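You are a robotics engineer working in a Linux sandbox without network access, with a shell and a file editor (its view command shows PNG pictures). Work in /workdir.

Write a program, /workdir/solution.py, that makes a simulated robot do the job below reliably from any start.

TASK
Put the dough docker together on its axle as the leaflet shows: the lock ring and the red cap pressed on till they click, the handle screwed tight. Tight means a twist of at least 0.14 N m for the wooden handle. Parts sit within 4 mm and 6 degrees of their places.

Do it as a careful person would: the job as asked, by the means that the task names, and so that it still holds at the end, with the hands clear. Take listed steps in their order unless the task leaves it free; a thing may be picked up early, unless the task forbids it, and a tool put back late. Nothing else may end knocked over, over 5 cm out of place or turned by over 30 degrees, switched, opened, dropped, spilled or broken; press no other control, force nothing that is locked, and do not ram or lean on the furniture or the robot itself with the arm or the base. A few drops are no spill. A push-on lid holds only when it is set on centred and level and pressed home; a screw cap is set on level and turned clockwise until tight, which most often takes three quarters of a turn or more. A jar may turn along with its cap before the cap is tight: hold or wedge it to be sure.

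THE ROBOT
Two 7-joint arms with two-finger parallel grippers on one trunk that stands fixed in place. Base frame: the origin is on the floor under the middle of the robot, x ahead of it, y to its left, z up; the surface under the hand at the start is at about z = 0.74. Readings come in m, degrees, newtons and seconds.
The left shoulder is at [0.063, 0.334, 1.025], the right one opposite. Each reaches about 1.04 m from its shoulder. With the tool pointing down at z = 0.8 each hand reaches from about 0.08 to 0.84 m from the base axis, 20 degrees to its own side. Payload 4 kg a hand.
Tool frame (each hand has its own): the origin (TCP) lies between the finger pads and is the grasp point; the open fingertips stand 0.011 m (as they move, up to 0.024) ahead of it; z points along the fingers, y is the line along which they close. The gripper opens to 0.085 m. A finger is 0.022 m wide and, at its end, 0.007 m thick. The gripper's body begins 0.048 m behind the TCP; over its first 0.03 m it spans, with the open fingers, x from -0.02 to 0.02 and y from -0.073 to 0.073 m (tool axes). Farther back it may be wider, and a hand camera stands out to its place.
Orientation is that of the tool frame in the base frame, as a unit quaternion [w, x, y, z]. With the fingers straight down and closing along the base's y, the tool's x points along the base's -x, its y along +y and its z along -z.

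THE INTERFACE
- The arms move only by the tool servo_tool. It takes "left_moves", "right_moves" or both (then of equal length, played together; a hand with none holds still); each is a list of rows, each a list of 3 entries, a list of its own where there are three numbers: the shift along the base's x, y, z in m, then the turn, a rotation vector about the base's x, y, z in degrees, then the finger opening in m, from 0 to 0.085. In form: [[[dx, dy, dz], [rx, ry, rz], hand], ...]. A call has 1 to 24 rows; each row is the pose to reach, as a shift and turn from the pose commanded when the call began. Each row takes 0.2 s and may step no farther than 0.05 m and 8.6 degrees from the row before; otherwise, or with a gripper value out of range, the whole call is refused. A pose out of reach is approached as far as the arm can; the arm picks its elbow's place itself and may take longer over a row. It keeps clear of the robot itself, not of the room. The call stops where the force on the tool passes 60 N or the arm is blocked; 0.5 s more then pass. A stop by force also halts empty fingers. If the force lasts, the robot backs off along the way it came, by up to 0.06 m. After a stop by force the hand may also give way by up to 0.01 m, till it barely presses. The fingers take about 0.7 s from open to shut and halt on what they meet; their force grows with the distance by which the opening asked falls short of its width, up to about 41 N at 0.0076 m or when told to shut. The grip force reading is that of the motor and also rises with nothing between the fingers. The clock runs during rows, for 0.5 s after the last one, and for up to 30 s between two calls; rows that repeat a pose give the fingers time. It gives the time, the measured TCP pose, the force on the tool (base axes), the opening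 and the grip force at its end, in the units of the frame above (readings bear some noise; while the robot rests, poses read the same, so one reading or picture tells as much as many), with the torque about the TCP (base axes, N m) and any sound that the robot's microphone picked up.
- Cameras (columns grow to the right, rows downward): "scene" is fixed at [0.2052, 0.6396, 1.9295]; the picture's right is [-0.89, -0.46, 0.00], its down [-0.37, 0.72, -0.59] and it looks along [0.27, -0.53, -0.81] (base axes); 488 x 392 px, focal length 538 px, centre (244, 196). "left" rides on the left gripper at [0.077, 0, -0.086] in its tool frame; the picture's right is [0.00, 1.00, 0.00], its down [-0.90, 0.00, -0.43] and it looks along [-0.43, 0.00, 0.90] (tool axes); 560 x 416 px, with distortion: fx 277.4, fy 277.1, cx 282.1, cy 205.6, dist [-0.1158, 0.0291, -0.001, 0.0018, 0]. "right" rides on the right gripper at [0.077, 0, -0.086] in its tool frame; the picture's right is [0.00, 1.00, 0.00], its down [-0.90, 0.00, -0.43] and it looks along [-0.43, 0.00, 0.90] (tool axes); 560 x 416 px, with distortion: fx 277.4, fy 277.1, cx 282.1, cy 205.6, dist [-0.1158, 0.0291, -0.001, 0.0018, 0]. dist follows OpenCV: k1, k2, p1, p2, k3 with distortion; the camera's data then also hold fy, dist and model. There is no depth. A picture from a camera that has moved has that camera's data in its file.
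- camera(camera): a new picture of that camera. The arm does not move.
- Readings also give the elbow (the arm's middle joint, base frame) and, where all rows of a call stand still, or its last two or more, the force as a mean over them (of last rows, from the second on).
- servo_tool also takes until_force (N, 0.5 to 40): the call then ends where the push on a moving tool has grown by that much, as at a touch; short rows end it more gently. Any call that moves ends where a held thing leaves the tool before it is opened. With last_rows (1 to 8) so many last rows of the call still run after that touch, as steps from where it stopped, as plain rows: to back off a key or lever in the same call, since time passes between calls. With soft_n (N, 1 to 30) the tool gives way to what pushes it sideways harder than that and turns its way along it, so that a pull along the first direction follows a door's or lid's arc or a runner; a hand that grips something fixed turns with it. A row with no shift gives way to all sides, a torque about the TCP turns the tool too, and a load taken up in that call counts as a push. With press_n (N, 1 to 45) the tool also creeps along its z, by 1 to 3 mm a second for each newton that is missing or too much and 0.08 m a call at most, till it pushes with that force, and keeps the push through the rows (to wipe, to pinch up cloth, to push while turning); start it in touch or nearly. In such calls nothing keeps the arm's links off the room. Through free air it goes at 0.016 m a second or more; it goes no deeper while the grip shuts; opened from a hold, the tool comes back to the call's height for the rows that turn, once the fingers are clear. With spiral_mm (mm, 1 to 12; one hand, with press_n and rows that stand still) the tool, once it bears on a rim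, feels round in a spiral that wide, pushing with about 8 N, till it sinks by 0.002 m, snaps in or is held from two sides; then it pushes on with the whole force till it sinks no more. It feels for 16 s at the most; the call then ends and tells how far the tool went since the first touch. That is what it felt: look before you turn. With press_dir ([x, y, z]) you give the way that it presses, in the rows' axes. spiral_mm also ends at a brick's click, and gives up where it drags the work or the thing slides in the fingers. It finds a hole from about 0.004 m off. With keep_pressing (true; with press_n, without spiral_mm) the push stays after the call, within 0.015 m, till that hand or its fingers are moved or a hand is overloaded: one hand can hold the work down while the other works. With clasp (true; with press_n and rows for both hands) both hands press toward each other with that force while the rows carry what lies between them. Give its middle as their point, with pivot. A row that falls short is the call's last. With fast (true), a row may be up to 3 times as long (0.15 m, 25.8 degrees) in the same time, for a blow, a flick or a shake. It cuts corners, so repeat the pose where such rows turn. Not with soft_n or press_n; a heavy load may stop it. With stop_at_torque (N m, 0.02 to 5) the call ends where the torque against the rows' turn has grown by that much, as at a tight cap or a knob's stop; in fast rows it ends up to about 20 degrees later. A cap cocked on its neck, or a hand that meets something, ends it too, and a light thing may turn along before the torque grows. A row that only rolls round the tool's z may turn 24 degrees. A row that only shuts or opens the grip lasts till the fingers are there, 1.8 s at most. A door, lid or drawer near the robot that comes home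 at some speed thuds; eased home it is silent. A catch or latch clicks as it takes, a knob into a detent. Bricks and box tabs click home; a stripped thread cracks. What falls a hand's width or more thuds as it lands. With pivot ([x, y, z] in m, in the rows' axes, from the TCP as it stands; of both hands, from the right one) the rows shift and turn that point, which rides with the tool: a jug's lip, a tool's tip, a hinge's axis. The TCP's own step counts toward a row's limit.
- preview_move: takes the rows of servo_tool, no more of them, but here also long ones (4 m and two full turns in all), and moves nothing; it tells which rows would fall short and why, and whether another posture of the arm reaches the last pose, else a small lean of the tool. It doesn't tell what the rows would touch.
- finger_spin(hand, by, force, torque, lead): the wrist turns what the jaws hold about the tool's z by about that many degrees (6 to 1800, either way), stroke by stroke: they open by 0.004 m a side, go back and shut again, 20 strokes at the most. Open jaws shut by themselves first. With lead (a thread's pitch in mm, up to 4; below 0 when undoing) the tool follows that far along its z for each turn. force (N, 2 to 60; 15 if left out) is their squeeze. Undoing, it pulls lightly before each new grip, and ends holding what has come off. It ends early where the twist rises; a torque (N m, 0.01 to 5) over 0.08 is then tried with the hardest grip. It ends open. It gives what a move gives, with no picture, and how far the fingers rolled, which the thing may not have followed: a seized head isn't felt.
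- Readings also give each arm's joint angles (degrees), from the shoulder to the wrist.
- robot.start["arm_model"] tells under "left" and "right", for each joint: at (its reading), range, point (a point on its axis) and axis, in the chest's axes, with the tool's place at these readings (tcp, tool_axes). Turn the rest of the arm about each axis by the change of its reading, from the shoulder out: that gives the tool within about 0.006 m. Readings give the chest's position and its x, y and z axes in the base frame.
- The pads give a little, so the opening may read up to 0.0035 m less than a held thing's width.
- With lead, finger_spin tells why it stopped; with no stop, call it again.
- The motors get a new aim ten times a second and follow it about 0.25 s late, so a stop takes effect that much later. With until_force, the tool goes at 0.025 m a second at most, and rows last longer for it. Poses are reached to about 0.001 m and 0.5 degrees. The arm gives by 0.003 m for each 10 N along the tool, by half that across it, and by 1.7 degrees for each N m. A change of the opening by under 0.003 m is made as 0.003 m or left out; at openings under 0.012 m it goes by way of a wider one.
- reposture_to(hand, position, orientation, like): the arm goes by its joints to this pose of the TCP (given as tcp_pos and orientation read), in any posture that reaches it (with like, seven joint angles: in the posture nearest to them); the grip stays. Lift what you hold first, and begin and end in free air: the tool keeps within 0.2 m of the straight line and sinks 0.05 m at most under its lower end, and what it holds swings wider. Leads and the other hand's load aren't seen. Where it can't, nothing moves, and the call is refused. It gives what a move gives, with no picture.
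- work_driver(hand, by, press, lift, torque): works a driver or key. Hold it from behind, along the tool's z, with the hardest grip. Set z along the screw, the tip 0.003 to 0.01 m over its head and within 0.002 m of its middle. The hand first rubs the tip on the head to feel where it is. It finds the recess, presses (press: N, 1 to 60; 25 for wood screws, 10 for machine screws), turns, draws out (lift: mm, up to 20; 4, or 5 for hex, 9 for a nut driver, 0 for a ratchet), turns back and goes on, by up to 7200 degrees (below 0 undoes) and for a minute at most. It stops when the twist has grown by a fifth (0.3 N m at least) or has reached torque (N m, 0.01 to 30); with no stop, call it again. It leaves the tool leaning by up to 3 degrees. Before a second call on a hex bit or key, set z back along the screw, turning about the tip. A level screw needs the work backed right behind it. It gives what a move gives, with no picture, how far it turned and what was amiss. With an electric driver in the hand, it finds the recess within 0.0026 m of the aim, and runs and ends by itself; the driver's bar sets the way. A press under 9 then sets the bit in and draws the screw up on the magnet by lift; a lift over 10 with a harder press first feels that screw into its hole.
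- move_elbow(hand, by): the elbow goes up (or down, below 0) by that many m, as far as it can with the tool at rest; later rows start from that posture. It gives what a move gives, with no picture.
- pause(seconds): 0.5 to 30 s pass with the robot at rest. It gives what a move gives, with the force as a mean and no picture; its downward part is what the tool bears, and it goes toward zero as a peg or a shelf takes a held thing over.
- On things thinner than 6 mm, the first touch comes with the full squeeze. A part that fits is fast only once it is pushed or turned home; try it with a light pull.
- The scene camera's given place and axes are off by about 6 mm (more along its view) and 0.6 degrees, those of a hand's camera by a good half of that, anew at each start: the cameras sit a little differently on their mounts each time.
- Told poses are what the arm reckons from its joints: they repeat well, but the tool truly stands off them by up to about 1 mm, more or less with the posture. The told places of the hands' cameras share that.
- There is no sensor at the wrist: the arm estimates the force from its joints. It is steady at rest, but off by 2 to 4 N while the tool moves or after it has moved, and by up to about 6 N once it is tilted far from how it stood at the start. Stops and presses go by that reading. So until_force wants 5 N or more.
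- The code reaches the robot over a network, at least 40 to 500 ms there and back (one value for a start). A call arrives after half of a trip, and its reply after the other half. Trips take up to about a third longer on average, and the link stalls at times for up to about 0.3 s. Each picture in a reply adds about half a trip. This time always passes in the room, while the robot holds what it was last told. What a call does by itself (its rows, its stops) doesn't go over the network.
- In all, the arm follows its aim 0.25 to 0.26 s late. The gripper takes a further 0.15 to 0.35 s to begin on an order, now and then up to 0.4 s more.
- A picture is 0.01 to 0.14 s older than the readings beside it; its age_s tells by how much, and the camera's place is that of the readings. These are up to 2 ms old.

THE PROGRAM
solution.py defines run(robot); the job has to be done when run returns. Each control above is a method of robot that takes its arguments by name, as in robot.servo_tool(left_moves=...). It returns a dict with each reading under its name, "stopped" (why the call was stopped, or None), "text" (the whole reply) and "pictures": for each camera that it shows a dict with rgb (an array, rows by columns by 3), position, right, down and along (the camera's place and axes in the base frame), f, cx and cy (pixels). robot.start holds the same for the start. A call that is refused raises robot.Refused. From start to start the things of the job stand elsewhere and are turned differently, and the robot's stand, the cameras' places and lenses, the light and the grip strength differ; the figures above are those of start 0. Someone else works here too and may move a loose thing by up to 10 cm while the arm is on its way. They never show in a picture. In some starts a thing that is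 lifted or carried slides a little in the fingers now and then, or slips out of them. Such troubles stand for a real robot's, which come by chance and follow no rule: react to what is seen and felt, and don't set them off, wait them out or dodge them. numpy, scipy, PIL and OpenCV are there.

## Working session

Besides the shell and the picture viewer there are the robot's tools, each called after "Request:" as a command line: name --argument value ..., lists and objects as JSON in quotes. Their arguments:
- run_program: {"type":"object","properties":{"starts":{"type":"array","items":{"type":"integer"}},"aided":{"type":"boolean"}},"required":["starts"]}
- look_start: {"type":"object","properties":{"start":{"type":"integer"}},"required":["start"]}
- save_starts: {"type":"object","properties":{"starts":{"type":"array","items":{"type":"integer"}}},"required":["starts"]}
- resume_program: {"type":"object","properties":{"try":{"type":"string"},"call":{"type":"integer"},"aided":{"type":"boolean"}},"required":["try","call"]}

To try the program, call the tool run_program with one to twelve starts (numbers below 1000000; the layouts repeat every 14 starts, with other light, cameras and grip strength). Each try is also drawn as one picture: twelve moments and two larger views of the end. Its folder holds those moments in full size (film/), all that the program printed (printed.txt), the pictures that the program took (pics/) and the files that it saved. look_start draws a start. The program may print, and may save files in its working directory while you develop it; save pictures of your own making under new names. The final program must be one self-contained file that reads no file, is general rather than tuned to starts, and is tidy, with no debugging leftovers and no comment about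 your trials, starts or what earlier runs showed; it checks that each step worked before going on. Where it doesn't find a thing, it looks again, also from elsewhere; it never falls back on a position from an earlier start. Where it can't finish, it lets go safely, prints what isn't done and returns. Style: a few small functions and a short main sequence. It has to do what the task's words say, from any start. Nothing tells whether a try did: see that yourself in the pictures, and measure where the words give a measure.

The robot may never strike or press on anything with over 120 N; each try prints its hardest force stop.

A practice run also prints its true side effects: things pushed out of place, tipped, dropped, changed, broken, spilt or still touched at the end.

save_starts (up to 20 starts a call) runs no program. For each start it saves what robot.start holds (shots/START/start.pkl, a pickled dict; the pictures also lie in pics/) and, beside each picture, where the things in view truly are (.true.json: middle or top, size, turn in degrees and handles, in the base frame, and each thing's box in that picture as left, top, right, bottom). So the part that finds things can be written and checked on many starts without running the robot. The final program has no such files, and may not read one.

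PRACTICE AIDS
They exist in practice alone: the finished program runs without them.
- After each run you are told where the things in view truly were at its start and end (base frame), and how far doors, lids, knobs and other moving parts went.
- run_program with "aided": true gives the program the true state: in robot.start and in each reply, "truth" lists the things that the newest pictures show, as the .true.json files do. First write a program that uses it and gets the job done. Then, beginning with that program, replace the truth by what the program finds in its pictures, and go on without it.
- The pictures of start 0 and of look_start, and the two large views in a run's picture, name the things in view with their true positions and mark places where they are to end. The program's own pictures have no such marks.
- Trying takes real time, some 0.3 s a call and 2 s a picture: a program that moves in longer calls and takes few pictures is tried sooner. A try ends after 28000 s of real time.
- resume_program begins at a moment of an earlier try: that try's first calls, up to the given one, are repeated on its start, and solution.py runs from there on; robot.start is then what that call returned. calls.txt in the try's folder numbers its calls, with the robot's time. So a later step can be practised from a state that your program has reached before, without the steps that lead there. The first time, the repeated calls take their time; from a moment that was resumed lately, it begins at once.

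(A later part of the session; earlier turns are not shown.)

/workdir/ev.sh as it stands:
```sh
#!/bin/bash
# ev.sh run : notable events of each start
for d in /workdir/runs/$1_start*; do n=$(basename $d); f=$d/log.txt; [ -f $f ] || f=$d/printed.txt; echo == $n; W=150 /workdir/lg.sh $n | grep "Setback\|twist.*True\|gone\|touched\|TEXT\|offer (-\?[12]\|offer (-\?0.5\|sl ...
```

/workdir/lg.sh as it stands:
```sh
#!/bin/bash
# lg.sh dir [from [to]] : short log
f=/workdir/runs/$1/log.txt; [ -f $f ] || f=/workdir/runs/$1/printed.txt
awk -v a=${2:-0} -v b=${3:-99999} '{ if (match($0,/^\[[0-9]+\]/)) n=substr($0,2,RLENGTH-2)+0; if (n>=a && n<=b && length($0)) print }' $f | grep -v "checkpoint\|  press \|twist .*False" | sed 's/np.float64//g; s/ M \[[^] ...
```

Request:
run_program --starts '[59,60,61,63,65,67,68,69]'

```text
start 59: the program ran to its end; ended at 878 s after 450 calls; force stops 0; side effects: none; picture: runs/031_start59/film.png
truly, at the start (base frame, m): brass collar middle [0.571, -0.242, 0.756], turned 88.0 degrees; brass collar middle [0.647, -0.232, 0.756], turned 30.0 degrees; square core middle [0.656, 0.005, 0.805], turned -91.0 degrees; spiked wheel middle [0.726, 0.223, 0.757], turned -80.0 degrees; spacer ring middle [0.745, -0.122, 0.757], turned -58.0 degrees; spiked wheel middle [0.587, 0.291, 0.757], turned -92.0 degrees; spacer ring middle [0.734, -0.256, 0.757], turned 175.0 degrees; spiked wheel middle [0.731, 0.338, 0.757], turned 41.0 degrees; spacer ring middle [0.762, 0.043, 0.757], turned 150.0 degrees; spiked wheel middle [0.653, 0.143, 0.757], turned 75.0 degrees; spacer ring middle [0.818, -0.219, 0.757], turned 56.0 degrees; spiked wheel middle [0.682, 0.48, 0.755], turned -90.0 degrees; lock ring middle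 [0.592, 0.415, 0.756], turned 79.0 degrees; wooden handle middle [0.66, -0.126, 0.764], turned -173.0 degrees; handle cap middle [0.602, 0.073, 0.76], turned 2.0 degrees; docker axle middle [0.686, 0.069, 0.856], turned -82.0 degrees
truly, at the end (base frame, m): spiked wheel middle [0.686, 0.069, 0.865], turned -83.0 degrees; spiked wheel middle [0.686, 0.069, 0.884], turned -84.0 degrees; spiked wheel middle [0.686, 0.069, 0.904], turned 5.0 degrees; spiked wheel middle [0.686, 0.07, 0.845], turned 97.0 degrees; spiked wheel middle [0.686, 0.069, 0.924], turned -84.0 degrees; lock ring middle [0.686, 0.069, 0.936], turned 6.0 degrees; wooden handle middle [0.686, 0.069, 0.987], turned -59.0 degrees; handle cap middle [0.686, 0.069, 1.027], turned 30.0 degrees
Setback: the fingers missed the wheel.
The docker is put together.
real 2513 s

start 60: the program ran to its end; ended at 958 s after 475 calls; force stops 0; side effects: none; picture: runs/031_start60/film.png
truly, at the start (base frame, m): brass collar middle [0.579, -0.075, 0.756], turned 108.0 degrees; brass collar middle [0.519, -0.06, 0.756], turned -102.0 degrees; square core middle [0.755, -0.003, 0.805], turned -84.0 degrees; spiked wheel middle [0.703, 0.077, 0.757], turned 93.0 degrees; spacer ring middle [0.722, -0.156, 0.757], turned 14.0 degrees; spiked wheel middle [0.625, 0.398, 0.757], turned 11.0 degrees; spacer ring middle [0.725, -0.302, 0.757], turned 21.0 degrees; spiked wheel middle [0.758, 0.41, 0.756], turned 107.0 degrees; spacer ring middle [0.639, -0.064, 0.757], turned 2.0 degrees; spiked wheel middle [0.604, 0.076, 0.757], turned -155.0 degrees; spacer ring middle [0.796, -0.242, 0.757], turned -7.0 degrees; spiked wheel middle [0.721, 0.256, 0.757], turned -42.0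 degrees; lock ring middle [0.582, 0.158, 0.756], turned 58.0 degrees; wooden handle middle [0.601, -0.015, 0.764], turned 92.0 degrees; handle cap middle [0.476, -0.01, 0.76], turned 100.0 degrees; docker axle middle [0.655, 0.005, 0.856], turned -89.0 degrees
truly, at the end (base frame, m): brass collar middle [0.655, 0.006, 0.831], turned -91.0 degrees; square core middle [0.654, 0.006, 0.888], turned 1.0 degrees; spiked wheel middle [0.654, 0.006, 0.865], turned 91.0 degrees; spiked wheel middle [0.654, 0.006, 0.904], turned 0.0 degrees; spiked wheel middle [0.654, 0.005, 0.924], turned -179.0 degrees; spacer ring middle [0.654, 0.006, 0.855], turned 0.0 degrees; spiked wheel middle [0.655, 0.006, 0.845], turned 180.0 degrees; spiked wheel middle [0.655, 0.006, 0.884], turned -91.0 degrees; lock ring middle [0.654, 0.006, 0.936], turned 0.0 degrees; wooden handle middle [0.655, 0.005, 0.987], turned 113.0 degrees; handle cap middle [0.655, 0.005, 1.027], turned 96.0 degrees; wooden tray middle [0.515, 0.743, 0.755], turned -89.0 degrees
Setback: the fingers missed the collar.
The docker is put together.
real 2542 s

start 61: the program ran to its end; ended at 1082 s after 482 calls; force stops 0; side effects: none; picture: runs/031_start61/film.png
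truly, at the start (base frame, m): brass collar middle [0.567, -0.003, 0.756], turned -89.0 degrees; brass collar middle [0.501, -0.299, 0.756], turned -146.0 degrees; square core middle [0.682, -0.176, 0.805], turned 172.0 degrees; spiked wheel middle [0.615, -0.18, 0.757], turned -171.0 degrees; spacer ring middle [0.754, -0.085, 0.757], turned -164.0 degrees; spiked wheel middle [0.724, 0.121, 0.757], turned -89.0 degrees; spacer ring middle [0.687, -0.394, 0.757], turned 168.0 degrees; spiked wheel middle [0.728, 0.235, 0.757], turned -131.0 degrees; spacer ring middle [0.661, -0.321, 0.757], turned 167.0 degrees; spiked wheel middle [0.695, 0.007, 0.757], turned -107.0 degrees; spacer ring middle [0.605, -0.427, 0.757], turned 2.0 degrees; spiked wheel middle [0.629, 0.12, 0.757], turned -89.0 degrees; lock ring middle [0.796, 0.152, 0.756], turned -152.0 degrees; wooden handle middle [0.599, -0.102, 0.764], turned 79.0 degrees; handle cap middle [0.582, -0.356, 0.76], turned -7.0 degrees; docker axle middle [0.661, -0.105, 0.856], turned -89.0 degrees
truly, at the end (base frame, m): brass collar middle [0.661, -0.104, 0.944], turned -124.0 degrees; square core middle [0.661, -0.104, 0.888], turned 90.0 degrees; spiked wheel middle [0.661, -0.104, 0.845], turned 179.0 degrees; spiked wheel middle [0.661, -0.104, 0.904], turned -90.0 degrees; spiked wheel middle [0.662, -0.104, 0.924], turned 180.0 degrees; spiked wheel middle [0.661, -0.104, 0.865], turned -90.0 degrees; spiked wheel middle [0.661, -0.104, 0.884], turned -90.0 degrees; lock ring middle [0.661, -0.104, 0.936], turned 180.0 degrees; wooden handle middle [0.661, -0.105, 0.987], turned 109.0 degrees; handle cap middle [0.661, -0.105, 1.027], turned 21.0 degrees; wooden tray middle [0.528, 0.634, 0.755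], turned -89.0 degrees
Setback: the fingers missed the spacer.
The docker is put together.
real 3126 s

start 63: the program ran to its end; ended at 941 s after 429 calls; force stops 0; side effects: none; picture: runs/031_start63/film.png
truly, at the start (base frame, m): brass collar middle [0.566, -0.125, 0.756], turned -177.0 degrees; brass collar middle [0.57, -0.031, 0.756], turned -133.0 degrees; square core middle [0.768, -0.274, 0.805], turned 167.0 degrees; spiked wheel middle [0.748, 0.028, 0.757], turned -58.0 degrees; spacer ring middle [0.657, -0.137, 0.757], turned -8.0 degrees; spiked wheel middle [0.738, 0.156, 0.757], turned -90.0 degrees; spacer ring middle [0.715, -0.413, 0.757], turned 34.0 degrees; spiked wheel middle [0.772, 0.263, 0.757], turned -56.0 degrees; spacer ring middle [0.682, -0.282, 0.757], turned 125.0 degrees; spiked wheel middle [0.65, 0.068, 0.757], turned -150.0 degrees; spacer ring middle [0.819, -0.361, 0.754], turned 108.0 degrees; spiked wheel middle [0.626, 0.174, 0.757], turned 25.0 degrees; lock ring middle [0.625, 0.276, 0.756], turned -132.0 degrees; wooden handle middle [0.652, -0.222, 0.764], turned -19.0 degrees; handle cap middle [0.537, -0.076, 0.76], turned -12.0 degrees; docker axle middle [0.673, -0.069, 0.856], turned -90.0 degrees
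truly, at the end (base frame, m): brass collar middle [0.672, -0.069, 0.944], turned 178.0 degrees; square core middle [0.672, -0.069, 0.888], turned 180.0 degrees; spiked wheel middle [0.672, -0.069, 0.845], turned -91.0 degrees; spiked wheel middle [0.672, -0.069, 0.884], turned -90.0 degrees; spacer ring middle [0.672, -0.069, 0.894], turned 90.0 degrees; spiked wheel middle [0.672, -0.068, 0.924], turned -90.0 degrees; spacer ring middle [0.672, -0.069, 0.875], turned 180.0 degrees; spiked wheel middle [0.672, -0.069, 0.865], turned 179.0 degrees; spacer ring middle [0.672, -0.068, 0.914], turned 90.0 degrees; spiked wheel middle [0.672, -0.069, 0.904], turned -1.0 degrees; lock ring middle [0.672, -0.069, 0.936], turned 180.0 degrees; wooden handle middle [0.673, -0.069, 0.987], turned -159.0 degrees; handle cap middle [0.673, -0.069, 1.027], turned -17.0 degrees; wooden tray middle [0.547, 0.671, 0.755], turned -90.0 degrees
The docker is put together.
real 2798 s

start 65: the program ran to its end; ended at 988 s after 468 calls; force stops 0; side effects: none; picture: runs/031_start65/film.png
truly, at the start (base frame, m): brass collar middle [0.508, 0.092, 0.756], turned 31.0 degrees; brass collar middle [0.475, -0.188, 0.756], turned 134.0 degrees; square core middle [0.748, -0.206, 0.805], turned -30.0 degrees; spiked wheel middle [0.755, -0.03, 0.757], turned -96.0 degrees; spacer ring middle [0.669, -0.21, 0.757], turned -102.0 degrees; spiked wheel middle [0.592, -0.058, 0.757], turned 26.0 degrees; spacer ring middle [0.742, -0.453, 0.757], turned 133.0 degrees; spiked wheel middle [0.668, 0.242, 0.757], turned -143.0 degrees; spacer ring middle [0.64, -0.266, 0.757], turned -152.0 degrees; spiked wheel middle [0.682, 0.048, 0.757], turned 87.0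 degrees; spacer ring middle [0.621, -0.436, 0.757], turned -125.0 degrees; spiked wheel middle [0.679, 0.134, 0.757], turned 85.0 degrees; lock ring middle [0.772, 0.297, 0.755], turned 84.0 degrees; wooden handle middle [0.679, -0.15, 0.764], turned 169.0 degrees; handle cap middle [0.503, -0.253, 0.76], turned -21.0 degrees; docker axle middle [0.655, -0.1, 0.856], turned -94.0 degrees
truly, at the end (base frame, m): brass collar middle [0.655, -0.1, 0.944], turned 24.0 degrees; square core middle [0.655, -0.1, 0.888], turned -6.0 degrees; spiked wheel middle [0.655, -0.1, 0.865], turned -95.0 degrees; spiked wheel middle [0.655, -0.099, 0.845], turned -6.0 degrees; spacer ring middle [0.655, -0.099, 0.914], turned 174.0 degrees; spiked wheel middle [0.655, -0.099, 0.924], turned 174.0 degrees; spiked wheel middle [0.655, -0.099, 0.884], turned 84.0 degrees; spiked wheel middle [0.655, -0.099, 0.904], turned 84.0 degrees; lock ring middle [0.655, -0.1, 0.936], turned 174.0 degrees; wooden handle middle [0.655, -0.1, 0.987], turned 109.0 degrees; handle cap middle [0.655, -0.1, 1.027], turned -6.0 degrees
The docker is put together.
real 2976 s

start 67: the program ran to its end; ended at 905 s after 471 calls; force stops 0; side effects: none; picture: runs/031_start67/film.png
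truly, at the start (base frame, m): brass collar middle [0.577, -0.005, 0.756], turned 100.0 degrees; brass collar middle [0.617, -0.359, 0.756], turned 53.0 degrees; square core middle [0.629, -0.119, 0.805], turned 153.0 degrees; spiked wheel middle [0.75, 0.044, 0.757], turned -82.0 degrees; spacer ring middle [0.732, -0.183, 0.757], turned 173.0 degrees; spiked wheel middle [0.671, 0.203, 0.757], turned -114.0 degrees; spacer ring middle [0.776, -0.34, 0.757], turned 63.0 degrees; spiked wheel middle [0.787, 0.268, 0.756], turned -32.0 degrees; spacer ring middle [0.645, -0.203, 0.757], turned -122.0 degrees; spiked wheel middle [0.6, 0.077, 0.757], turned -172.0 degrees; spacer ring middle [0.692, -0.354, 0.757], turned -90.0 degrees; spiked wheel middle [0.596, 0.311, 0.757], turned -29.0 degrees; lock ring middle [0.737, 0.374, 0.755], turned 109.0 degrees; wooden handle middle [0.681, 0.027, 0.764], turned -179.0 degrees; handle cap middle [0.588, -0.058, 0.76], turned 54.0 degrees; docker axle middle [0.676, -0.037, 0.856], turned -84.0 degrees
truly, at the end (base frame, m): brass collar middle [0.675, -0.037, 0.944], turned 86.0 degrees; spiked wheel middle [0.675, -0.037, 0.845], turned -85.0 degrees; spiked wheel middle [0.675, -0.037, 0.884], turned -175.0 degrees; spiked wheel middle [0.675, -0.037, 0.924], turned -85.0 degrees; spiked wheel middle [0.675, -0.037, 0.865], turned -175.0 degrees; spiked wheel middle [0.675, -0.037, 0.904], turned -85.0 degrees; lock ring middle [0.675, -0.037, 0.936], turned -173.0 degrees; wooden handle middle [0.675, -0.037, 0.987], turned -168.0 degrees; handle cap middle [0.675, -0.037, 1.027], turned 59.0 degrees
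The docker is put together.
real 2596 s

start 68: the program ran to its end; ended at 1011 s after 485 calls; force stops 0; side effects: none; picture: runs/031_start68/film.png
truly, at the start (base frame, m): brass collar middle [0.519, -0.419, 0.756], turned -173.0 degrees; brass collar middle [0.517, -0.185, 0.756], turned -142.0 degrees; square core middle [0.741, -0.246, 0.805], turned 145.0 degrees; spiked wheel middle [0.789, -0.043, 0.757], turned -18.0 degrees; spacer ring middle [0.74, -0.125, 0.757], turned -86.0 degrees; spiked wheel middle [0.775, 0.06, 0.757], turned -99.0 degrees; spacer ring middle [0.6, -0.517, 0.757], turned -81.0 degrees; spiked wheel middle [0.837, 0.134, 0.757], turned -156.0 degrees; spacer ring middle [0.75, -0.362, 0.757], turned 168.0 degrees; spiked wheel middle [0.662, -0.078, 0.757], turned -91.0 degrees; spacer ring middle [0.582, -0.449, 0.757], turned 79.0 degrees; spiked wheel middle [0.677, 0.113, 0.757], turned 177.0 degrees; lock ring middle [0.663, 0.184, 0.756], turned 72.0 degrees; wooden handle middle [0.695, -0.3, 0.764], turned 52.0 degrees; handle cap middle [0.579, -0.146, 0.76], turned -92.0 degrees; docker axle middle [0.677, -0.153, 0.856], turned -99.0 degrees
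truly, at the end (base frame, m): brass collar middle [0.677, -0.153, 0.944], turned -148.0 degrees; square core middle [0.677, -0.153, 0.888], turned 78.0 degrees; spiked wheel middle [0.677, -0.153, 0.865], turned -11.0 degrees; spacer ring middle [0.677, -0.153, 0.855], turned -101.0 degrees; spiked wheel middle [0.677, -0.153, 0.884], turned -101.0 degrees; spacer ring middle [0.677, -0.152, 0.914], turned -12.0 degrees; spiked wheel middle [0.677, -0.152, 0.924], turned 168.0 degrees; spiked wheel middle [0.677, -0.152, 0.845], turned -102.0 degrees; spiked wheel middle [0.677, -0.152, 0.904], turned 169.0 degrees; lock ring middle [0.677, -0.153, 0.936], turned 78.0 degrees; wooden handle middle [0.677, -0.153, 0.987], turned -76.0 degrees; handle cap middle [0.677, -0.153, 1.027], turned -110.0 degrees; wooden tray middle [0.664, 0.598, 0.755], turned -99.0 degrees
Setback: stopped in row 14 (right hand): the held thing left the tool; the commanded pose is now the measured 
The docker is put together.
real 3113 s

start 69: the program ran to its end; ended at 1014 s after 483 calls; force stops 0; side effects: none; picture: runs/031_start69/film.png
truly, at the start (base frame, m): brass collar middle [0.485, -0.109, 0.756], turned -76.0 degrees; brass collar middle [0.466, -0.047, 0.756], turned 147.0 degrees; square core middle [0.604, -0.182, 0.805], turned 106.0 degrees; spiked wheel middle [0.711, 0.075, 0.757], turned -93.0 degrees; spacer ring middle [0.711, -0.111, 0.757], turned -68.0 degrees; spiked wheel middle [0.738, 0.183, 0.757], turned 146.0 degrees; spacer ring middle [0.708, -0.33, 0.757], turned -60.0 degrees; spiked wheel middle [0.595, 0.302, 0.754], turned -133.0 degrees; spacer ring middle [0.639, -0.273, 0.757], turned 112.0 degrees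; spiked wheel middle [0.624, -0.041, 0.757], turned 118.0 degrees; spacer ring middle [0.631, -0.456, 0.757], turned 137.0 degrees; spiked wheel middle [0.569, 0.093, 0.757], turned -44.0 degrees; lock ring middle [0.679, 0.289, 0.756], turned -18.0 degrees; wooden handle middle [0.729, -0.277, 0.764], turned 163.0 degrees; handle cap middle [0.553, -0.157, 0.76], turned -101.0 degrees; docker axle middle [0.638, -0.107, 0.856], turned -90.0 degrees
truly, at the end (base frame, m): brass collar middle [0.637, -0.106, 0.944], turned 128.0 degrees; square core middle [0.637, -0.107, 0.888], turned 89.0 degrees; spiked wheel middle [0.637, -0.106, 0.865], turned -93.0 degrees; spiked wheel middle [0.637, -0.106, 0.904], turned 89.0 degrees; spiked wheel middle [0.637, -0.106, 0.924], turned 179.0 degrees; spiked wheel middle [0.637, -0.107, 0.845], turned 178.0 degrees; spiked wheel middle [0.637, -0.107, 0.884], turned -91.0 degrees; lock ring middle [0.637, -0.107, 0.936], turned -91.0 degrees; wooden handle middle [0.638, -0.107, 0.987], turned -71.0 degrees; handle cap middle [0.638, -0.107, 1.027], turned -100.0 degrees; wooden tray middle [0.51, 0.633, 0.755], turned -90.0 degrees
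Setback: stopped in row 16 (right hand): the held thing left the tool; the commanded pose is now the measured 
Setback: stopped in row 8 (left hand): the held thing left the tool; the commanded pose is now the measured on
The docker is put together.
real 2878 s
```

```bash
cd /workdir && ./ev.sh 031; cp -r src src_v7; python3 build.py final; wc -l solution.py src/*; cat build.py
```

```text
== 031_start59
Setback: the fingers missed the wheel.
[417] twist 0.69 0.0241 True 0.5
[437] offer (-1, 0) depth 6.6 off [-0.8 0.6] l z 1.0489 gap 0.022
2
== 031_start60
Setback: the fingers missed the collar.
[369] held handle ref -4.1 slid 7.8 [0.3 -1.7 -7.8] 0.0 0.7 
[445] twist 0.64 0.024 True 0.5
2
== 031_start61
Setback: the fingers missed the spacer.
[452] twist 0.62 0.0241 True 0.1
2
== 031_start63
[403] twist 0.72 0.0243 True 0.1
2
== 031_start65
[439] twist 0.72 0.0242 True 0.1
2
== 031_start67
[34] touched 1.6 l z 0.7885 gap 0.0326 stopped in row 11 (left 
[354] held handle ref -6.4 slid 10.1 [0. -0.7 -10.1] 0.0 0.57 
[442] twist 0.52 0.0241 True 0.1
2
== 031_start68
[34] pushed spacer on top False by [0.0367 -0.05 ] l z 0.7786 gap 0.0
[54] travel r z 0.9111 gap 0.0203 stopped in row 14 (right hand): th
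Setback: stopped in row 14 (right hand): the held thing left the tool
[450] twist 0.43 0.024 True 0.1
[469] offer (-1, 0) depth 7.0 off [-0.6 -0. ] r z 1.0486 gap 0.0221
2
      1 'heard': 'thud'
== 031_start69
[257] travel r z 0.8799 gap 0.0445 stopped in row 16 (right hand): t
Setback: stopped in row 16 (right hand): the held thing left the tool
[296] travel l z 0.8812 gap 0.0269 stopped in row 8 (left hand): th
Setback: stopped in row 8 (left hand): the held thing left the tool
[455] twist 0.66 0.0241 True 0.2
2
      2 'heard': 'thud'
1581 lines
  1581 solution.py
   138 src/a_geometry.py
   100 src/b_shapes.py
   122 src/c_fit.py
   316 src/d_find.py
   121 src/e_arm.py
   204 src/f_plan.py
   368 src/g_job.py
   204 src/h_mount.py
    42 src/i_main.py
  3196 total
import glob,sys,pickle,base64,re
# build.py final | build.py exp.py [checkpoint.pkl]
src=''.join(open(f).read() for f in sorted(glob.glob('/workdir/src/*.py')))
if sys.argv[1]=='final':
    src=''.join(l for l in src.splitlines(True) if not l.rstrip().endswith('#D'))
    src=src.rstrip()+'\n'
else:
    src+='\n'+open('hooks.py').read()
    if len(sys.argv)>2:
        b=open(sys.argv[2],'rb').read(); print('resume at call',pickle.loads(b)['calls'])
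        src+=f'import base64\nSTATE=pickle.loads(base64.b64decode({base64.b64encode(b)!r}))\n'
    src+=open(sys.argv[1]).read()
compile(src,'solution.py','exec'); open('solution.py','w').write(src); print(len(src.splitlines()),'lines')
```

```bash
cd /workdir && sed -n 1,420p solution.py
```

```text
"""Puts the dough docker together on its axle, in the order of its leaflet.

Poses are 4x4 matrices in the base frame, lengths are in m, angles in degrees.
A part's frame lies in its middle, with z along its bore, upward when it is mounted.
"""
import contextlib
import functools
import itertools

import cv2
import numpy as np
from scipy.optimize import least_squares
from scipy.spatial.transform import Rotation

MM = 0.001
UP = np.array([0.0, 0.0, 1.0])


# ---------------------------------------------------------------- geometry

def frame(axes=np.eye(3), at=(0, 0, 0)):
    pose = np.eye(4)
    pose[:3, :3], pose[:3, 3] = axes, at
    return pose


def turn(degrees):
    return Rotation.from_rotvec(degrees, degrees=True).as_matrix()


def turn_between(start, end):
    """The rotation vector, in base axes, that takes one pose's axes to another's."""
    return Rotation.from_matrix(end[:3, :3] @ start[:3, :3].T).as_rotvec(degrees=True)


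def nudged(pose, shift=(0, 0, 0), rotation=(0, 0, 0)):
    return frame(turn(rotation) @ pose[:3, :3], pose[:3, 3] + shift)


def upright(at, yaw=0.0):
    return frame(turn(yaw * UP), at)


def carry(pose, points):
    return np.asarray(points) @ pose[:3, :3].T + pose[:3, 3]


def unit(vectors):
    return vectors / (np.linalg.norm(vectors, axis=-1, keepdims=True) + 1e-12)


def heading(azimuth):
    return np.array([np.cos(np.radians(azimuth)), np.sin(np.radians(azimuth)), 0.0])


def bearing(vector):
    return np.degrees(np.arctan2(vector[1], vector[0]))


def wrap(angle, period=360):
    return (angle + period / 2) % period - period / 2


def lean(pose):
    """The angle between a pose's z and the vertical."""
    return np.degrees(np.arccos(np.clip(pose[2, 2], -1, 1)))


def upside_down(pose):
    return lean(pose) > 135


def apart(a, b):
    """The level distance between two poses."""
    return np.linalg.norm(a[:2, 3] - b[:2, 3])


def tool_axes(azimuth, tilt, roll=0.0):
    """Fingers down and tilted toward the azimuth, with the camera on that side."""
    return Rotation.from_euler('ZYX', (azimuth, -tilt, roll + 180), degrees=True).as_matrix()


def attitude(tool):
    """The azimuth, tilt and roll of a tool pose."""
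    azimuth, pitch, roll = Rotation.from_matrix(tool[:3, :3]).as_euler('ZYX', degrees=True)
    return azimuth, -pitch, wrap(roll - 180)


def between(start, end, step, angle=8):
    """Evenly spaced poses that lead from one pose to another, each a row's step from the last."""
    shift, rotation = end[:3, 3] - start[:3, 3], turn_between(start, end)
    count = 1 + int(max(np.linalg.norm(shift) / step, np.linalg.norm(rotation) / angle))
    return [nudged(start, shift * share, rotation * share) for share in np.arange(1, count + 1) / count]


def through(poses, step, angle=8):
    return [pose for start, end in zip(poses, poses[1:]) for pose in between(start, end, step, angle)]


# ---------------------------------------------------------------- the hand

def fingertip(gap):
    """How far the fingertips stand ahead of the TCP at this opening."""
    return np.sqrt(0.057 ** 2 - (gap / 2 - 0.005) ** 2) - 0.0325


def hand_boxes(gap):
    """Boxes (low corner, high corner) in the tool frame: eight of the fingers, then the rest."""
    half, tip, linkage = gap / 2, fingertip(gap), 0.063 + 0.12 * gap
    finger = [((-0.011, half, tip - 0.038), (0.011, half + 0.007, tip)),
              ((-0.008, half, tip - 0.045), (0.008, half + 0.012, tip - 0.006)),
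              ((-0.020, half, -0.090), (0.020, half + 0.014, tip - 0.039)),
              ((-0.014, half, -0.090), (0.014, half + 0.032, tip - 0.045))]
    other = [((x0, -y1, z0), (x1, -y0, z1)) for (x0, y0, z0), (x1, y1, z1) in finger]
    return np.array(finger + other + [
        ((-0.020, -0.040, -0.100), (0.020, 0.040, -0.048)),
        ((-0.010, -linkage, -0.090), (0.010, linkage, -0.060)),
        ((-0.038, -0.024, -0.340), (0.038, 0.024, -0.100)),
        ((-0.024, -0.038, -0.340), (0.024, 0.038, -0.100)),
        ((-0.055, -0.016, -0.120), (-0.028, 0.016, -0.082)),
        ((0.040, -0.016, -0.122), (0.100, 0.016, -0.082)),
        ((0.035, -0.047, -0.170), (0.084, 0.047, -0.138))])


def box_points(box, spacing):
    """A grid of points on the faces of a box."""
    sides = [np.linspace(a, b, 2 + int((b - a) / spacing)) for a, b in zip(*box)]
    grid = np.stack(np.meshgrid(*sides), -1).reshape(-1, 3)
    return grid[((grid == box[0]) | (grid == box[1])).any(1)]


@functools.lru_cache
def hand_points(*gaps):
    """Points on the fingers at these openings, and on the rest of the hand."""
    fingers = [box_points(box, 0.006) for gap in gaps for box in hand_boxes(gap)[:8]]
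    return np.vstack(fingers), np.vstack([box_points(box, 0.012) for box in hand_boxes(max(gaps))[8:]])


# ---------------------------------------------------------------- the parts

def polar(radii, angles):
    return np.stack([radii * np.cos(np.radians(angles)), radii * np.sin(np.radians(angles))], -1)


def circle(width):
    return polar(width / 2, np.arange(0, 360, 10))


def square(width, rounding=0.0):
    corners = np.repeat(np.arange(45, 360, 90), 4 if rounding else 1)
    arcs = corners + np.tile([-45, -15, 15, 45] if rounding else [0], 4)
    return polar((width / 2 - rounding) * np.sqrt(2), corners) + polar(rounding, arcs)


def star(width, root):
    angles = (np.arange(0, 360, 30)[:, None] + [-10.5, -1.8, 1.8, 10.5]).ravel()
    return polar(np.tile([root, width, width, root], 12) / 2, angles)


def polygon_edges(polygon, outward, low, high):
    """Points along a prism's edges: place, direction, and the normals of the two faces there."""
    sides = np.roll(polygon, -1, 0) - polygon
    along = np.c_[unit(sides), np.zeros(len(sides))]
    normals = outward * np.cross(along, UP)
    for i, (corner, side) in enumerate(zip(polygon, sides)):
        count = max(1, round(np.linalg.norm(side) / 1.5))
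        for share, (z, face) in itertools.product((np.arange(count) + 0.5) / count, ((low, -UP), (high, UP))):
            yield np.r_[corner + share * side, z], along[i], normals[i], face
        if outward > 0 and np.cross(along[i - 1], along[i])[2] > 0:
            for z in np.arange(low + 1, high, 2.0):
                yield np.r_[corner, z], UP, normals[i - 1], normals[i]


def radius_table(polygon):
    """A polygon's distance from its middle, for each degree from -180 on."""
    if polygon is None:
        return np.zeros(361)
    rim = np.linspace(polygon, np.roll(polygon, -1, 0), 60, endpoint=False).reshape(-1, 2)
    return np.interp(np.arange(-180, 181), bearing(rim.T), np.hypot(*rim.T), period=360)


class Shape:
    """A stack of prisms, each (outline, bore, low, high) in mm, and the colour it is told by."""

    def __init__(self, colour, *prisms, by_face=False):
        self.colour, self.by_face = colour, by_face
        edges = [edge for outline, bore, low, high in prisms
                 for polygon, outward in ((outline, 1), (bore, -1)) if polygon is not None
                 for edge in polygon_edges(polygon, outward, low, high)]
        self.points, self.along, self.side, self.face = np.array(edges).transpose(1, 0, 2)
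        self.points = self.points * MM
        self.solids = [(radius_table(outline) * MM, radius_table(bore) * MM, low * MM, high * MM)
                       for outline, bore, low, high in prisms]
        self.radius = np.hypot(*self.points.T[:2]).max()
        self.height = np.ptp(self.points[:, 2])

    def contains(self, points):
        x, y, z = np.moveaxis(points, -1, 0)
        radius, angle = np.hypot(x, y), np.rint(bearing((x, y)) + 180).astype(int)
        return np.any([(z > low) & (z < high) & (radius < outer[angle]) & (radius >= inner[angle])
                       for outer, inner, low, high in self.solids], 0)

    def edges_from(self, eye):
        """The points of the silhouette (or, from afar, of the nearer rim), their direction and their outward way."""
        sight = unit(eye - self.points)
        side_seen, face_seen = (sight * self.side).sum(1) > 0, (sight * self.face).sum(1) > 0
        afar = np.linalg.norm(eye) > 0.16  # so not in the hand
        if afar and self.by_face and abs(unit(eye)[2]) > 0.45:
            keep = face_seen & (self.face[:, 2] != 0)
            return self.points[keep], self.along[keep], self.side[keep]
        shaded = (afar and self.colour == 'dark') & ((self.side * self.points).sum(1) < 0)  # a dark part's bore
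        keep = np.flatnonzero((side_seen != face_seen) & ~shaded)
        outward = unit(self.side + self.face)[keep]
        steps = np.geomspace(0.001, self.height + 2 * self.radius, 16)
        rays = (self.points[keep] + 0.0002 * outward)[:, None] + sight[keep, None] * np.r_[steps, -steps][:, None]
        free = ~self.contains(rays).any(1)
        return self.points[keep[free]], self.along[keep[free]], outward[free]


SHAPES = {
    'collar': Shape('brass', (circle(19.6), None, -3.7, 3.7)),
    'core': Shape('dark', (circle(31.6), None, -52.5, -47.5), (square(16), None, -47.5, 52.5)),
    'wheel': Shape('white', (star(55.6, 34), square(17), -5, 5), by_face=True),
    'spacer': Shape('red', (circle(31.6), square(17), -5, 5)),
    'lock ring': Shape('dark', (circle(38.4), square(17), -4.5, 4.5)),
    'handle': Shape('wood', (square(20, 4), None, -38.5, -37), (square(24, 4), None, -37, 29),
                    (square(20, 4), None, 29, 31.5), (circle(9.5), None, 31.5, 38.5)),
    'cap': Shape('red', (circle(22), None, -8.5, 3.5), (circle(17), None, 3.5, 6.5), (circle(9), None, 6.5, 8.5)),
    'stub': Shape('wood', (square(24, 4), None, -22, 0)),
    'post': Shape('dark', (square(15.8), None, -0.2, 0)),  # the core's top; its sides mirror what is around
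    'tip': Shape('steel', (circle(6.9), None, -1, 0)),
}
NEEDED = {'collar': 2, 'core': 1, 'wheel': 5, 'spacer': 4, 'lock ring': 1, 'handle': 1, 'cap': 1}
WIDTHS = {'collar': 0.020, 'core': 0.016, 'wheel': 0.056, 'spacer': 0.032, 'lock ring': 0.039,
          'handle': 0.024, 'cap': 0.022}
TALL = ('core', 'handle')


# ---------------------------------------------------------------- fitting shapes to pictures

# How the logarithms of red, green and blue change from the wood around to a thing of each colour.
COLOURS = {'red': (1.0, -1.4, 0.4), 'brass': (-0.5, 1.4, -0.9), 'white': (-0.3, 0.0, 0.9),
           'dark': (-1.6, 0.0, 1.1), 'wood': (2.0, 0.2, -1.6), 'steel': (-2.0, 0.0, 3.0)}
BY_HUE = ['wood']  # too glossy for their edges to show in brightness


def sample(image, pixels):
    return cv2.remap(image, pixels.astype(np.float32), None, cv2.INTER_LINEAR, borderMode=cv2.BORDER_REPLICATE)


class View:
    """A picture of a hand's camera, and the part of it that the hand itself doesn't hide."""

    def __init__(self, picture, arm):
        self.arm, self.lens, self.tool, self.gap = arm, picture, arm.pose, arm.gap
        self.rgb = cv2.GaussianBlur(picture['rgb'].astype(np.float32), (0, 0), 0.6)
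        axes = np.transpose([picture['right'], picture['down'], picture['along']])
        self.told = frame(Rotation.from_matrix(axes).as_matrix(), picture['position'])
        self.mask_hand()

    @property
    def pose(self):
        return self.told @ self.arm.mount_error

    def unmask(self):
        self.clear = np.pad(np.ones(np.subtract(self.rgb.shape[:2], 6), np.uint8), 3)

    def mask_hand(self):
        self.unmask()
        for box in hand_boxes(self.gap)[:9]:
            self.hide(carry(self.tool, np.maximum(box_points(box, 0.01), (-1, -1, -0.06))))

    def hide(self, points):
        """Leaves out the part of the picture that a body with these points covers."""
        hull = cv2.convexHull(np.rint(self.project(points)).astype(np.int32))
        cv2.fillConvexPoly(self.clear, hull, 0)
        cv2.polylines(self.clear, [hull], True, 0, 4)

    def project(self, points):
        pose, lens = self.pose, self.lens
        local = (points - pose[:3, 3]) @ pose[:3, :3]
        x, y = np.moveaxis(np.clip(local[..., :2] / np.maximum(local[..., 2:], 1e-3), -2, 2), -1, 0)
        k1, k2, p1, p2, k3 = lens['dist']
        r2 = x * x + y * y
        gain = 1 + r2 * (k1 + r2 * (k2 + r2 * k3))
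        return np.stack([lens['cx'] + lens['f'] * (x * gain + 2 * p1 * x * y + p2 * (r2 + 2 * x * x)),
                         lens['cy'] + lens['fy'] * (y * gain + 2 * p2 * x * y + p1 * (r2 + 2 * y * y))], -1)

    def shows(self, pixels):
        columns, rows = np.moveaxis(np.clip(pixels, 0, np.array(self.clear.shape[::-1]) - 1).astype(int), -1, 0)
        return self.clear[rows, columns] > 0

    def pixels_per_metre(self, point):
        return self.lens['f'] / max((point - self.pose[:3, 3]) @ self.pose[:3, 2], 0.02)


def match_edges(view, shape, pose, reach):
    """Looks up to `reach` pixels to both sides of the shape's edges for an edge of its colour.

    Gives the edge points, how their pixels cross the edge as they move, how far off the
    found edges lie (pixels) and how clear they are (0 to 1)."""
    points, along, outward = shape.edges_from(carry(np.linalg.inv(pose), view.pose[:3, 3]))
    points, along, outward = carry(pose, points), along @ pose[:3, :3].T, outward @ pose[:3, :3].T
    pixels = view.project(points)
    seen = view.shows(pixels)
    if not seen.any():
        return np.zeros((0, 3)), np.zeros((0, 3)), np.zeros(0), np.zeros(0)
    points, along, outward, pixels = points[seen], along[seen], outward[seen], pixels[seen]
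    motion = (view.project(points[:, None] + 1e-4 * np.eye(3)) - pixels[:, None]) / 1e-4
    normal = unit(np.einsum('ni,nij->nj', along, motion))[:, ::-1] * (1, -1)
    normal *= np.sign(np.einsum('ni,nij,nj->n', outward, motion, normal))[:, None]
    steps = np.arange(-np.ceil(2 * reach) - 4, np.ceil(2 * reach) + 5) / 2
    profile = sample(view.rgb, pixels[:, None] + steps[:, None] * normal[:, None])
    tint = np.log(profile + 12) @ COLOURS[shape.colour]
    if shape.colour == 'brass':  # where it mirrors a lamp, it shows white
        tint += 0.7 * np.clip((profile[..., 1] - 210) / 35, 0, 1)
    contrast = np.maximum(tint[:, :-6] - tint[:, 6:], 0)
    clarity = np.minimum(contrast / 0.3, 1)[:, 1:-1]
    slope = np.linalg.norm(profile[:, 2:] - profile[:, :-2], axis=2)[:, 2:-2]
    if shape.colour in BY_HUE:
        slope = contrast
    before, here, after = slope[:, :-2], slope[:, 1:-1], slope[:, 2:]
    merit = (here >= np.maximum(before, after)) * np.sqrt(here) * clarity * np.exp(-(steps[4:-4] / reach) ** 2)
    best = np.arange(len(points)), merit.argmax(1)
    finer = 0.25 * (after - before)[best] / np.maximum((2 * here - before - after)[best], 1e-3)
    offset = steps[4:-4][best[1]] + np.clip(finer, -0.25, 0.25)
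    return points, np.einsum('nij,nj->ni', motion, normal), offset, clarity[best] * (merit[best] > 0)


def edge_terms(view, shape, pose, slack):
    """Weighted equations for the shift and turn of a shape that is off by about `slack`."""
    scale = view.pixels_per_metre(pose[:3, 3])
    reach = max(1.5, slack * scale)
    points, crossing, offset, clarity = match_edges(view, shape, pose, reach)
    weight = np.sqrt(clarity / (1 + (offset / (0.4 * reach)) ** 2) * min(1, 0.0015 * scale / 3))
    terms = np.c_[crossing, np.cross(points - pose[:3, 3], crossing) * np.pi / 180]
    return terms * weight[:, None], offset * weight


def fit(views, shape, pose, freedom, slack=0.003, shares=(1, 1, 0.6, 0.6, 0.3, 0.3, 0, 0)):
    """The pose that best fits the pictures; `freedom` is how far it may shift along and turn about x, y and z."""
    guess, stiffness = pose, np.diag(np.power(freedom, -2.0))
    for share in shares:
        terms, offsets = map(np.concatenate, zip(*(edge_terms(v, shape, pose, slack * share) for v in views)))
        moved = np.r_[pose[:3, 3] - guess[:3, 3], turn_between(guess, pose)]
        step = np.linalg.solve(terms.T @ terms + stiffness, terms.T @ offsets - stiffness @ moved)
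        pose = nudged(pose, step[:3], step[3:])
    return pose


def support(views, shape, pose, slack=0.0):
    """The share of the shape's edges that the pictures show where the pose puts them."""
    found = []
    for view in views:
        near = max(2.0 if shape.colour in BY_HUE else 1.3, slack * view.pixels_per_metre(pose[:3, 3]))
        _, _, offset, clarity = match_edges(view, shape, pose, 1.5 * near)
        found.extend(clarity * np.exp(-(offset / near) ** 2))
    return sum(found) / max(len(found), 20)


# ---------------------------------------------------------------- the bench

TABLE_Z, BOARD_Z, BLOCK_Z, STUB_Z, TIP_Z = 0.740, 0.752, 0.803, 0.827, 0.961
POST_Z, STUD_Z = 0.940, 1.026  # the tops of the mounted core and handle
# The leaflet's order, and the height at which each part's lower face ends.
STEPS = [('collar', STUB_Z), ('core', 0.835), ('wheel', 0.840), ('spacer', 0.850), ('wheel', 0.860),
         ('spacer', 0.870), ('wheel', 0.880), ('spacer', 0.890), ('wheel', 0.900), ('spacer', 0.910),
         ('wheel', 0.920), ('lock ring', 0.931), ('collar', POST_Z), ('handle', 0.949), ('cap', 1.019)]
CORNER, EXTENT, CELL = np.array([0.0, -0.85]), np.array([1.1, 1.7]), 0.002
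GRID = CORNER + np.moveaxis(np.mgrid[:EXTENT[0]:CELL, :EXTENT[1]:CELL], 0, -1)
# The table, the board and what is fixed to it, around the axle.
TABLE = np.array([(-0.42, -0.57), (0.30, -0.57), (0.30, 0.57), (-0.42, 0.57)])
BOARD = np.array([(-0.180, -0.399), (0.140, -0.399), (0.140, 0.399), (-0.180, 0.399)])
PEGS = ((0.070, -0.120), (-0.012, -0.120))
LEAFLET_FOOT, LEAFLET_HALF, LEAFLET_SLOPE = 0.141, 0.211, 1.96


class Relief:
    """How high things stand at each place, in cells of a millimetre."""

    def __init__(self, heights=None):
        self.heights = np.full(np.rint(EXTENT / MM).astype(int), TABLE_Z, np.float32) if heights is None else heights

    def add(self, points, top=None):
        """Raises the hull of the points to their highest one, or to `top`."""
        cells = np.rint((points[:, :2] - CORNER) / MM).astype(np.int32)
        inside = cv2.fillConvexPoly(np.zeros(self.heights.shape, np.uint8), cv2.convexHull(cells[:, ::-1].copy()), 1)
        np.maximum(self.heights, top or points[:, 2].max(), out=self.heights, where=inside > 0)

    def grown(self, margin):
        """The relief with every outline widened by the margin."""
        kernel = cv2.getStructuringElement(cv2.MORPH_ELLIPSE, (5, 5))
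        return Relief(cv2.dilate(self.heights, kernel, iterations=round(margin / MM / 2)))

    def cells(self, points):
        return tuple(np.clip(np.rint((points[:, :2] - CORNER) / MM).astype(int), 0, np.array(self.heights.shape) - 1).T)

    def headroom(self, points):
        """How far the lowest of the points stays above what is under it."""
        return (points[:, 2] - self.heights[self.cells(points)]).min()

    def room(self, points):
        """How far each point lies from anything that stands higher than the board."""
        low = (self.heights < BOARD_Z + 0.002).astype(np.uint8)
        return cv2.distanceTransform(low, cv2.DIST_L2, 3)[self.cells(points)] * MM


def laid_out(board, outline):
    return carry(board, np.c_[outline, np.zeros(len(outline))])


def column(pose, outline, low, high):
    """The corners of an upright prism around a pose."""
    return np.array([(x, y, z) for x, y, _ in laid_out(pose, outline) for z in (low, high)])


def beyond(board, rectangle, at):
    """How far a place lies outside the far, left, near and right side of a rectangle."""
    local = (at - board[:2, 3]) @ board[:2, :2]
    return np.concatenate([local - rectangle[2], rectangle[0] - local], -1)
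```

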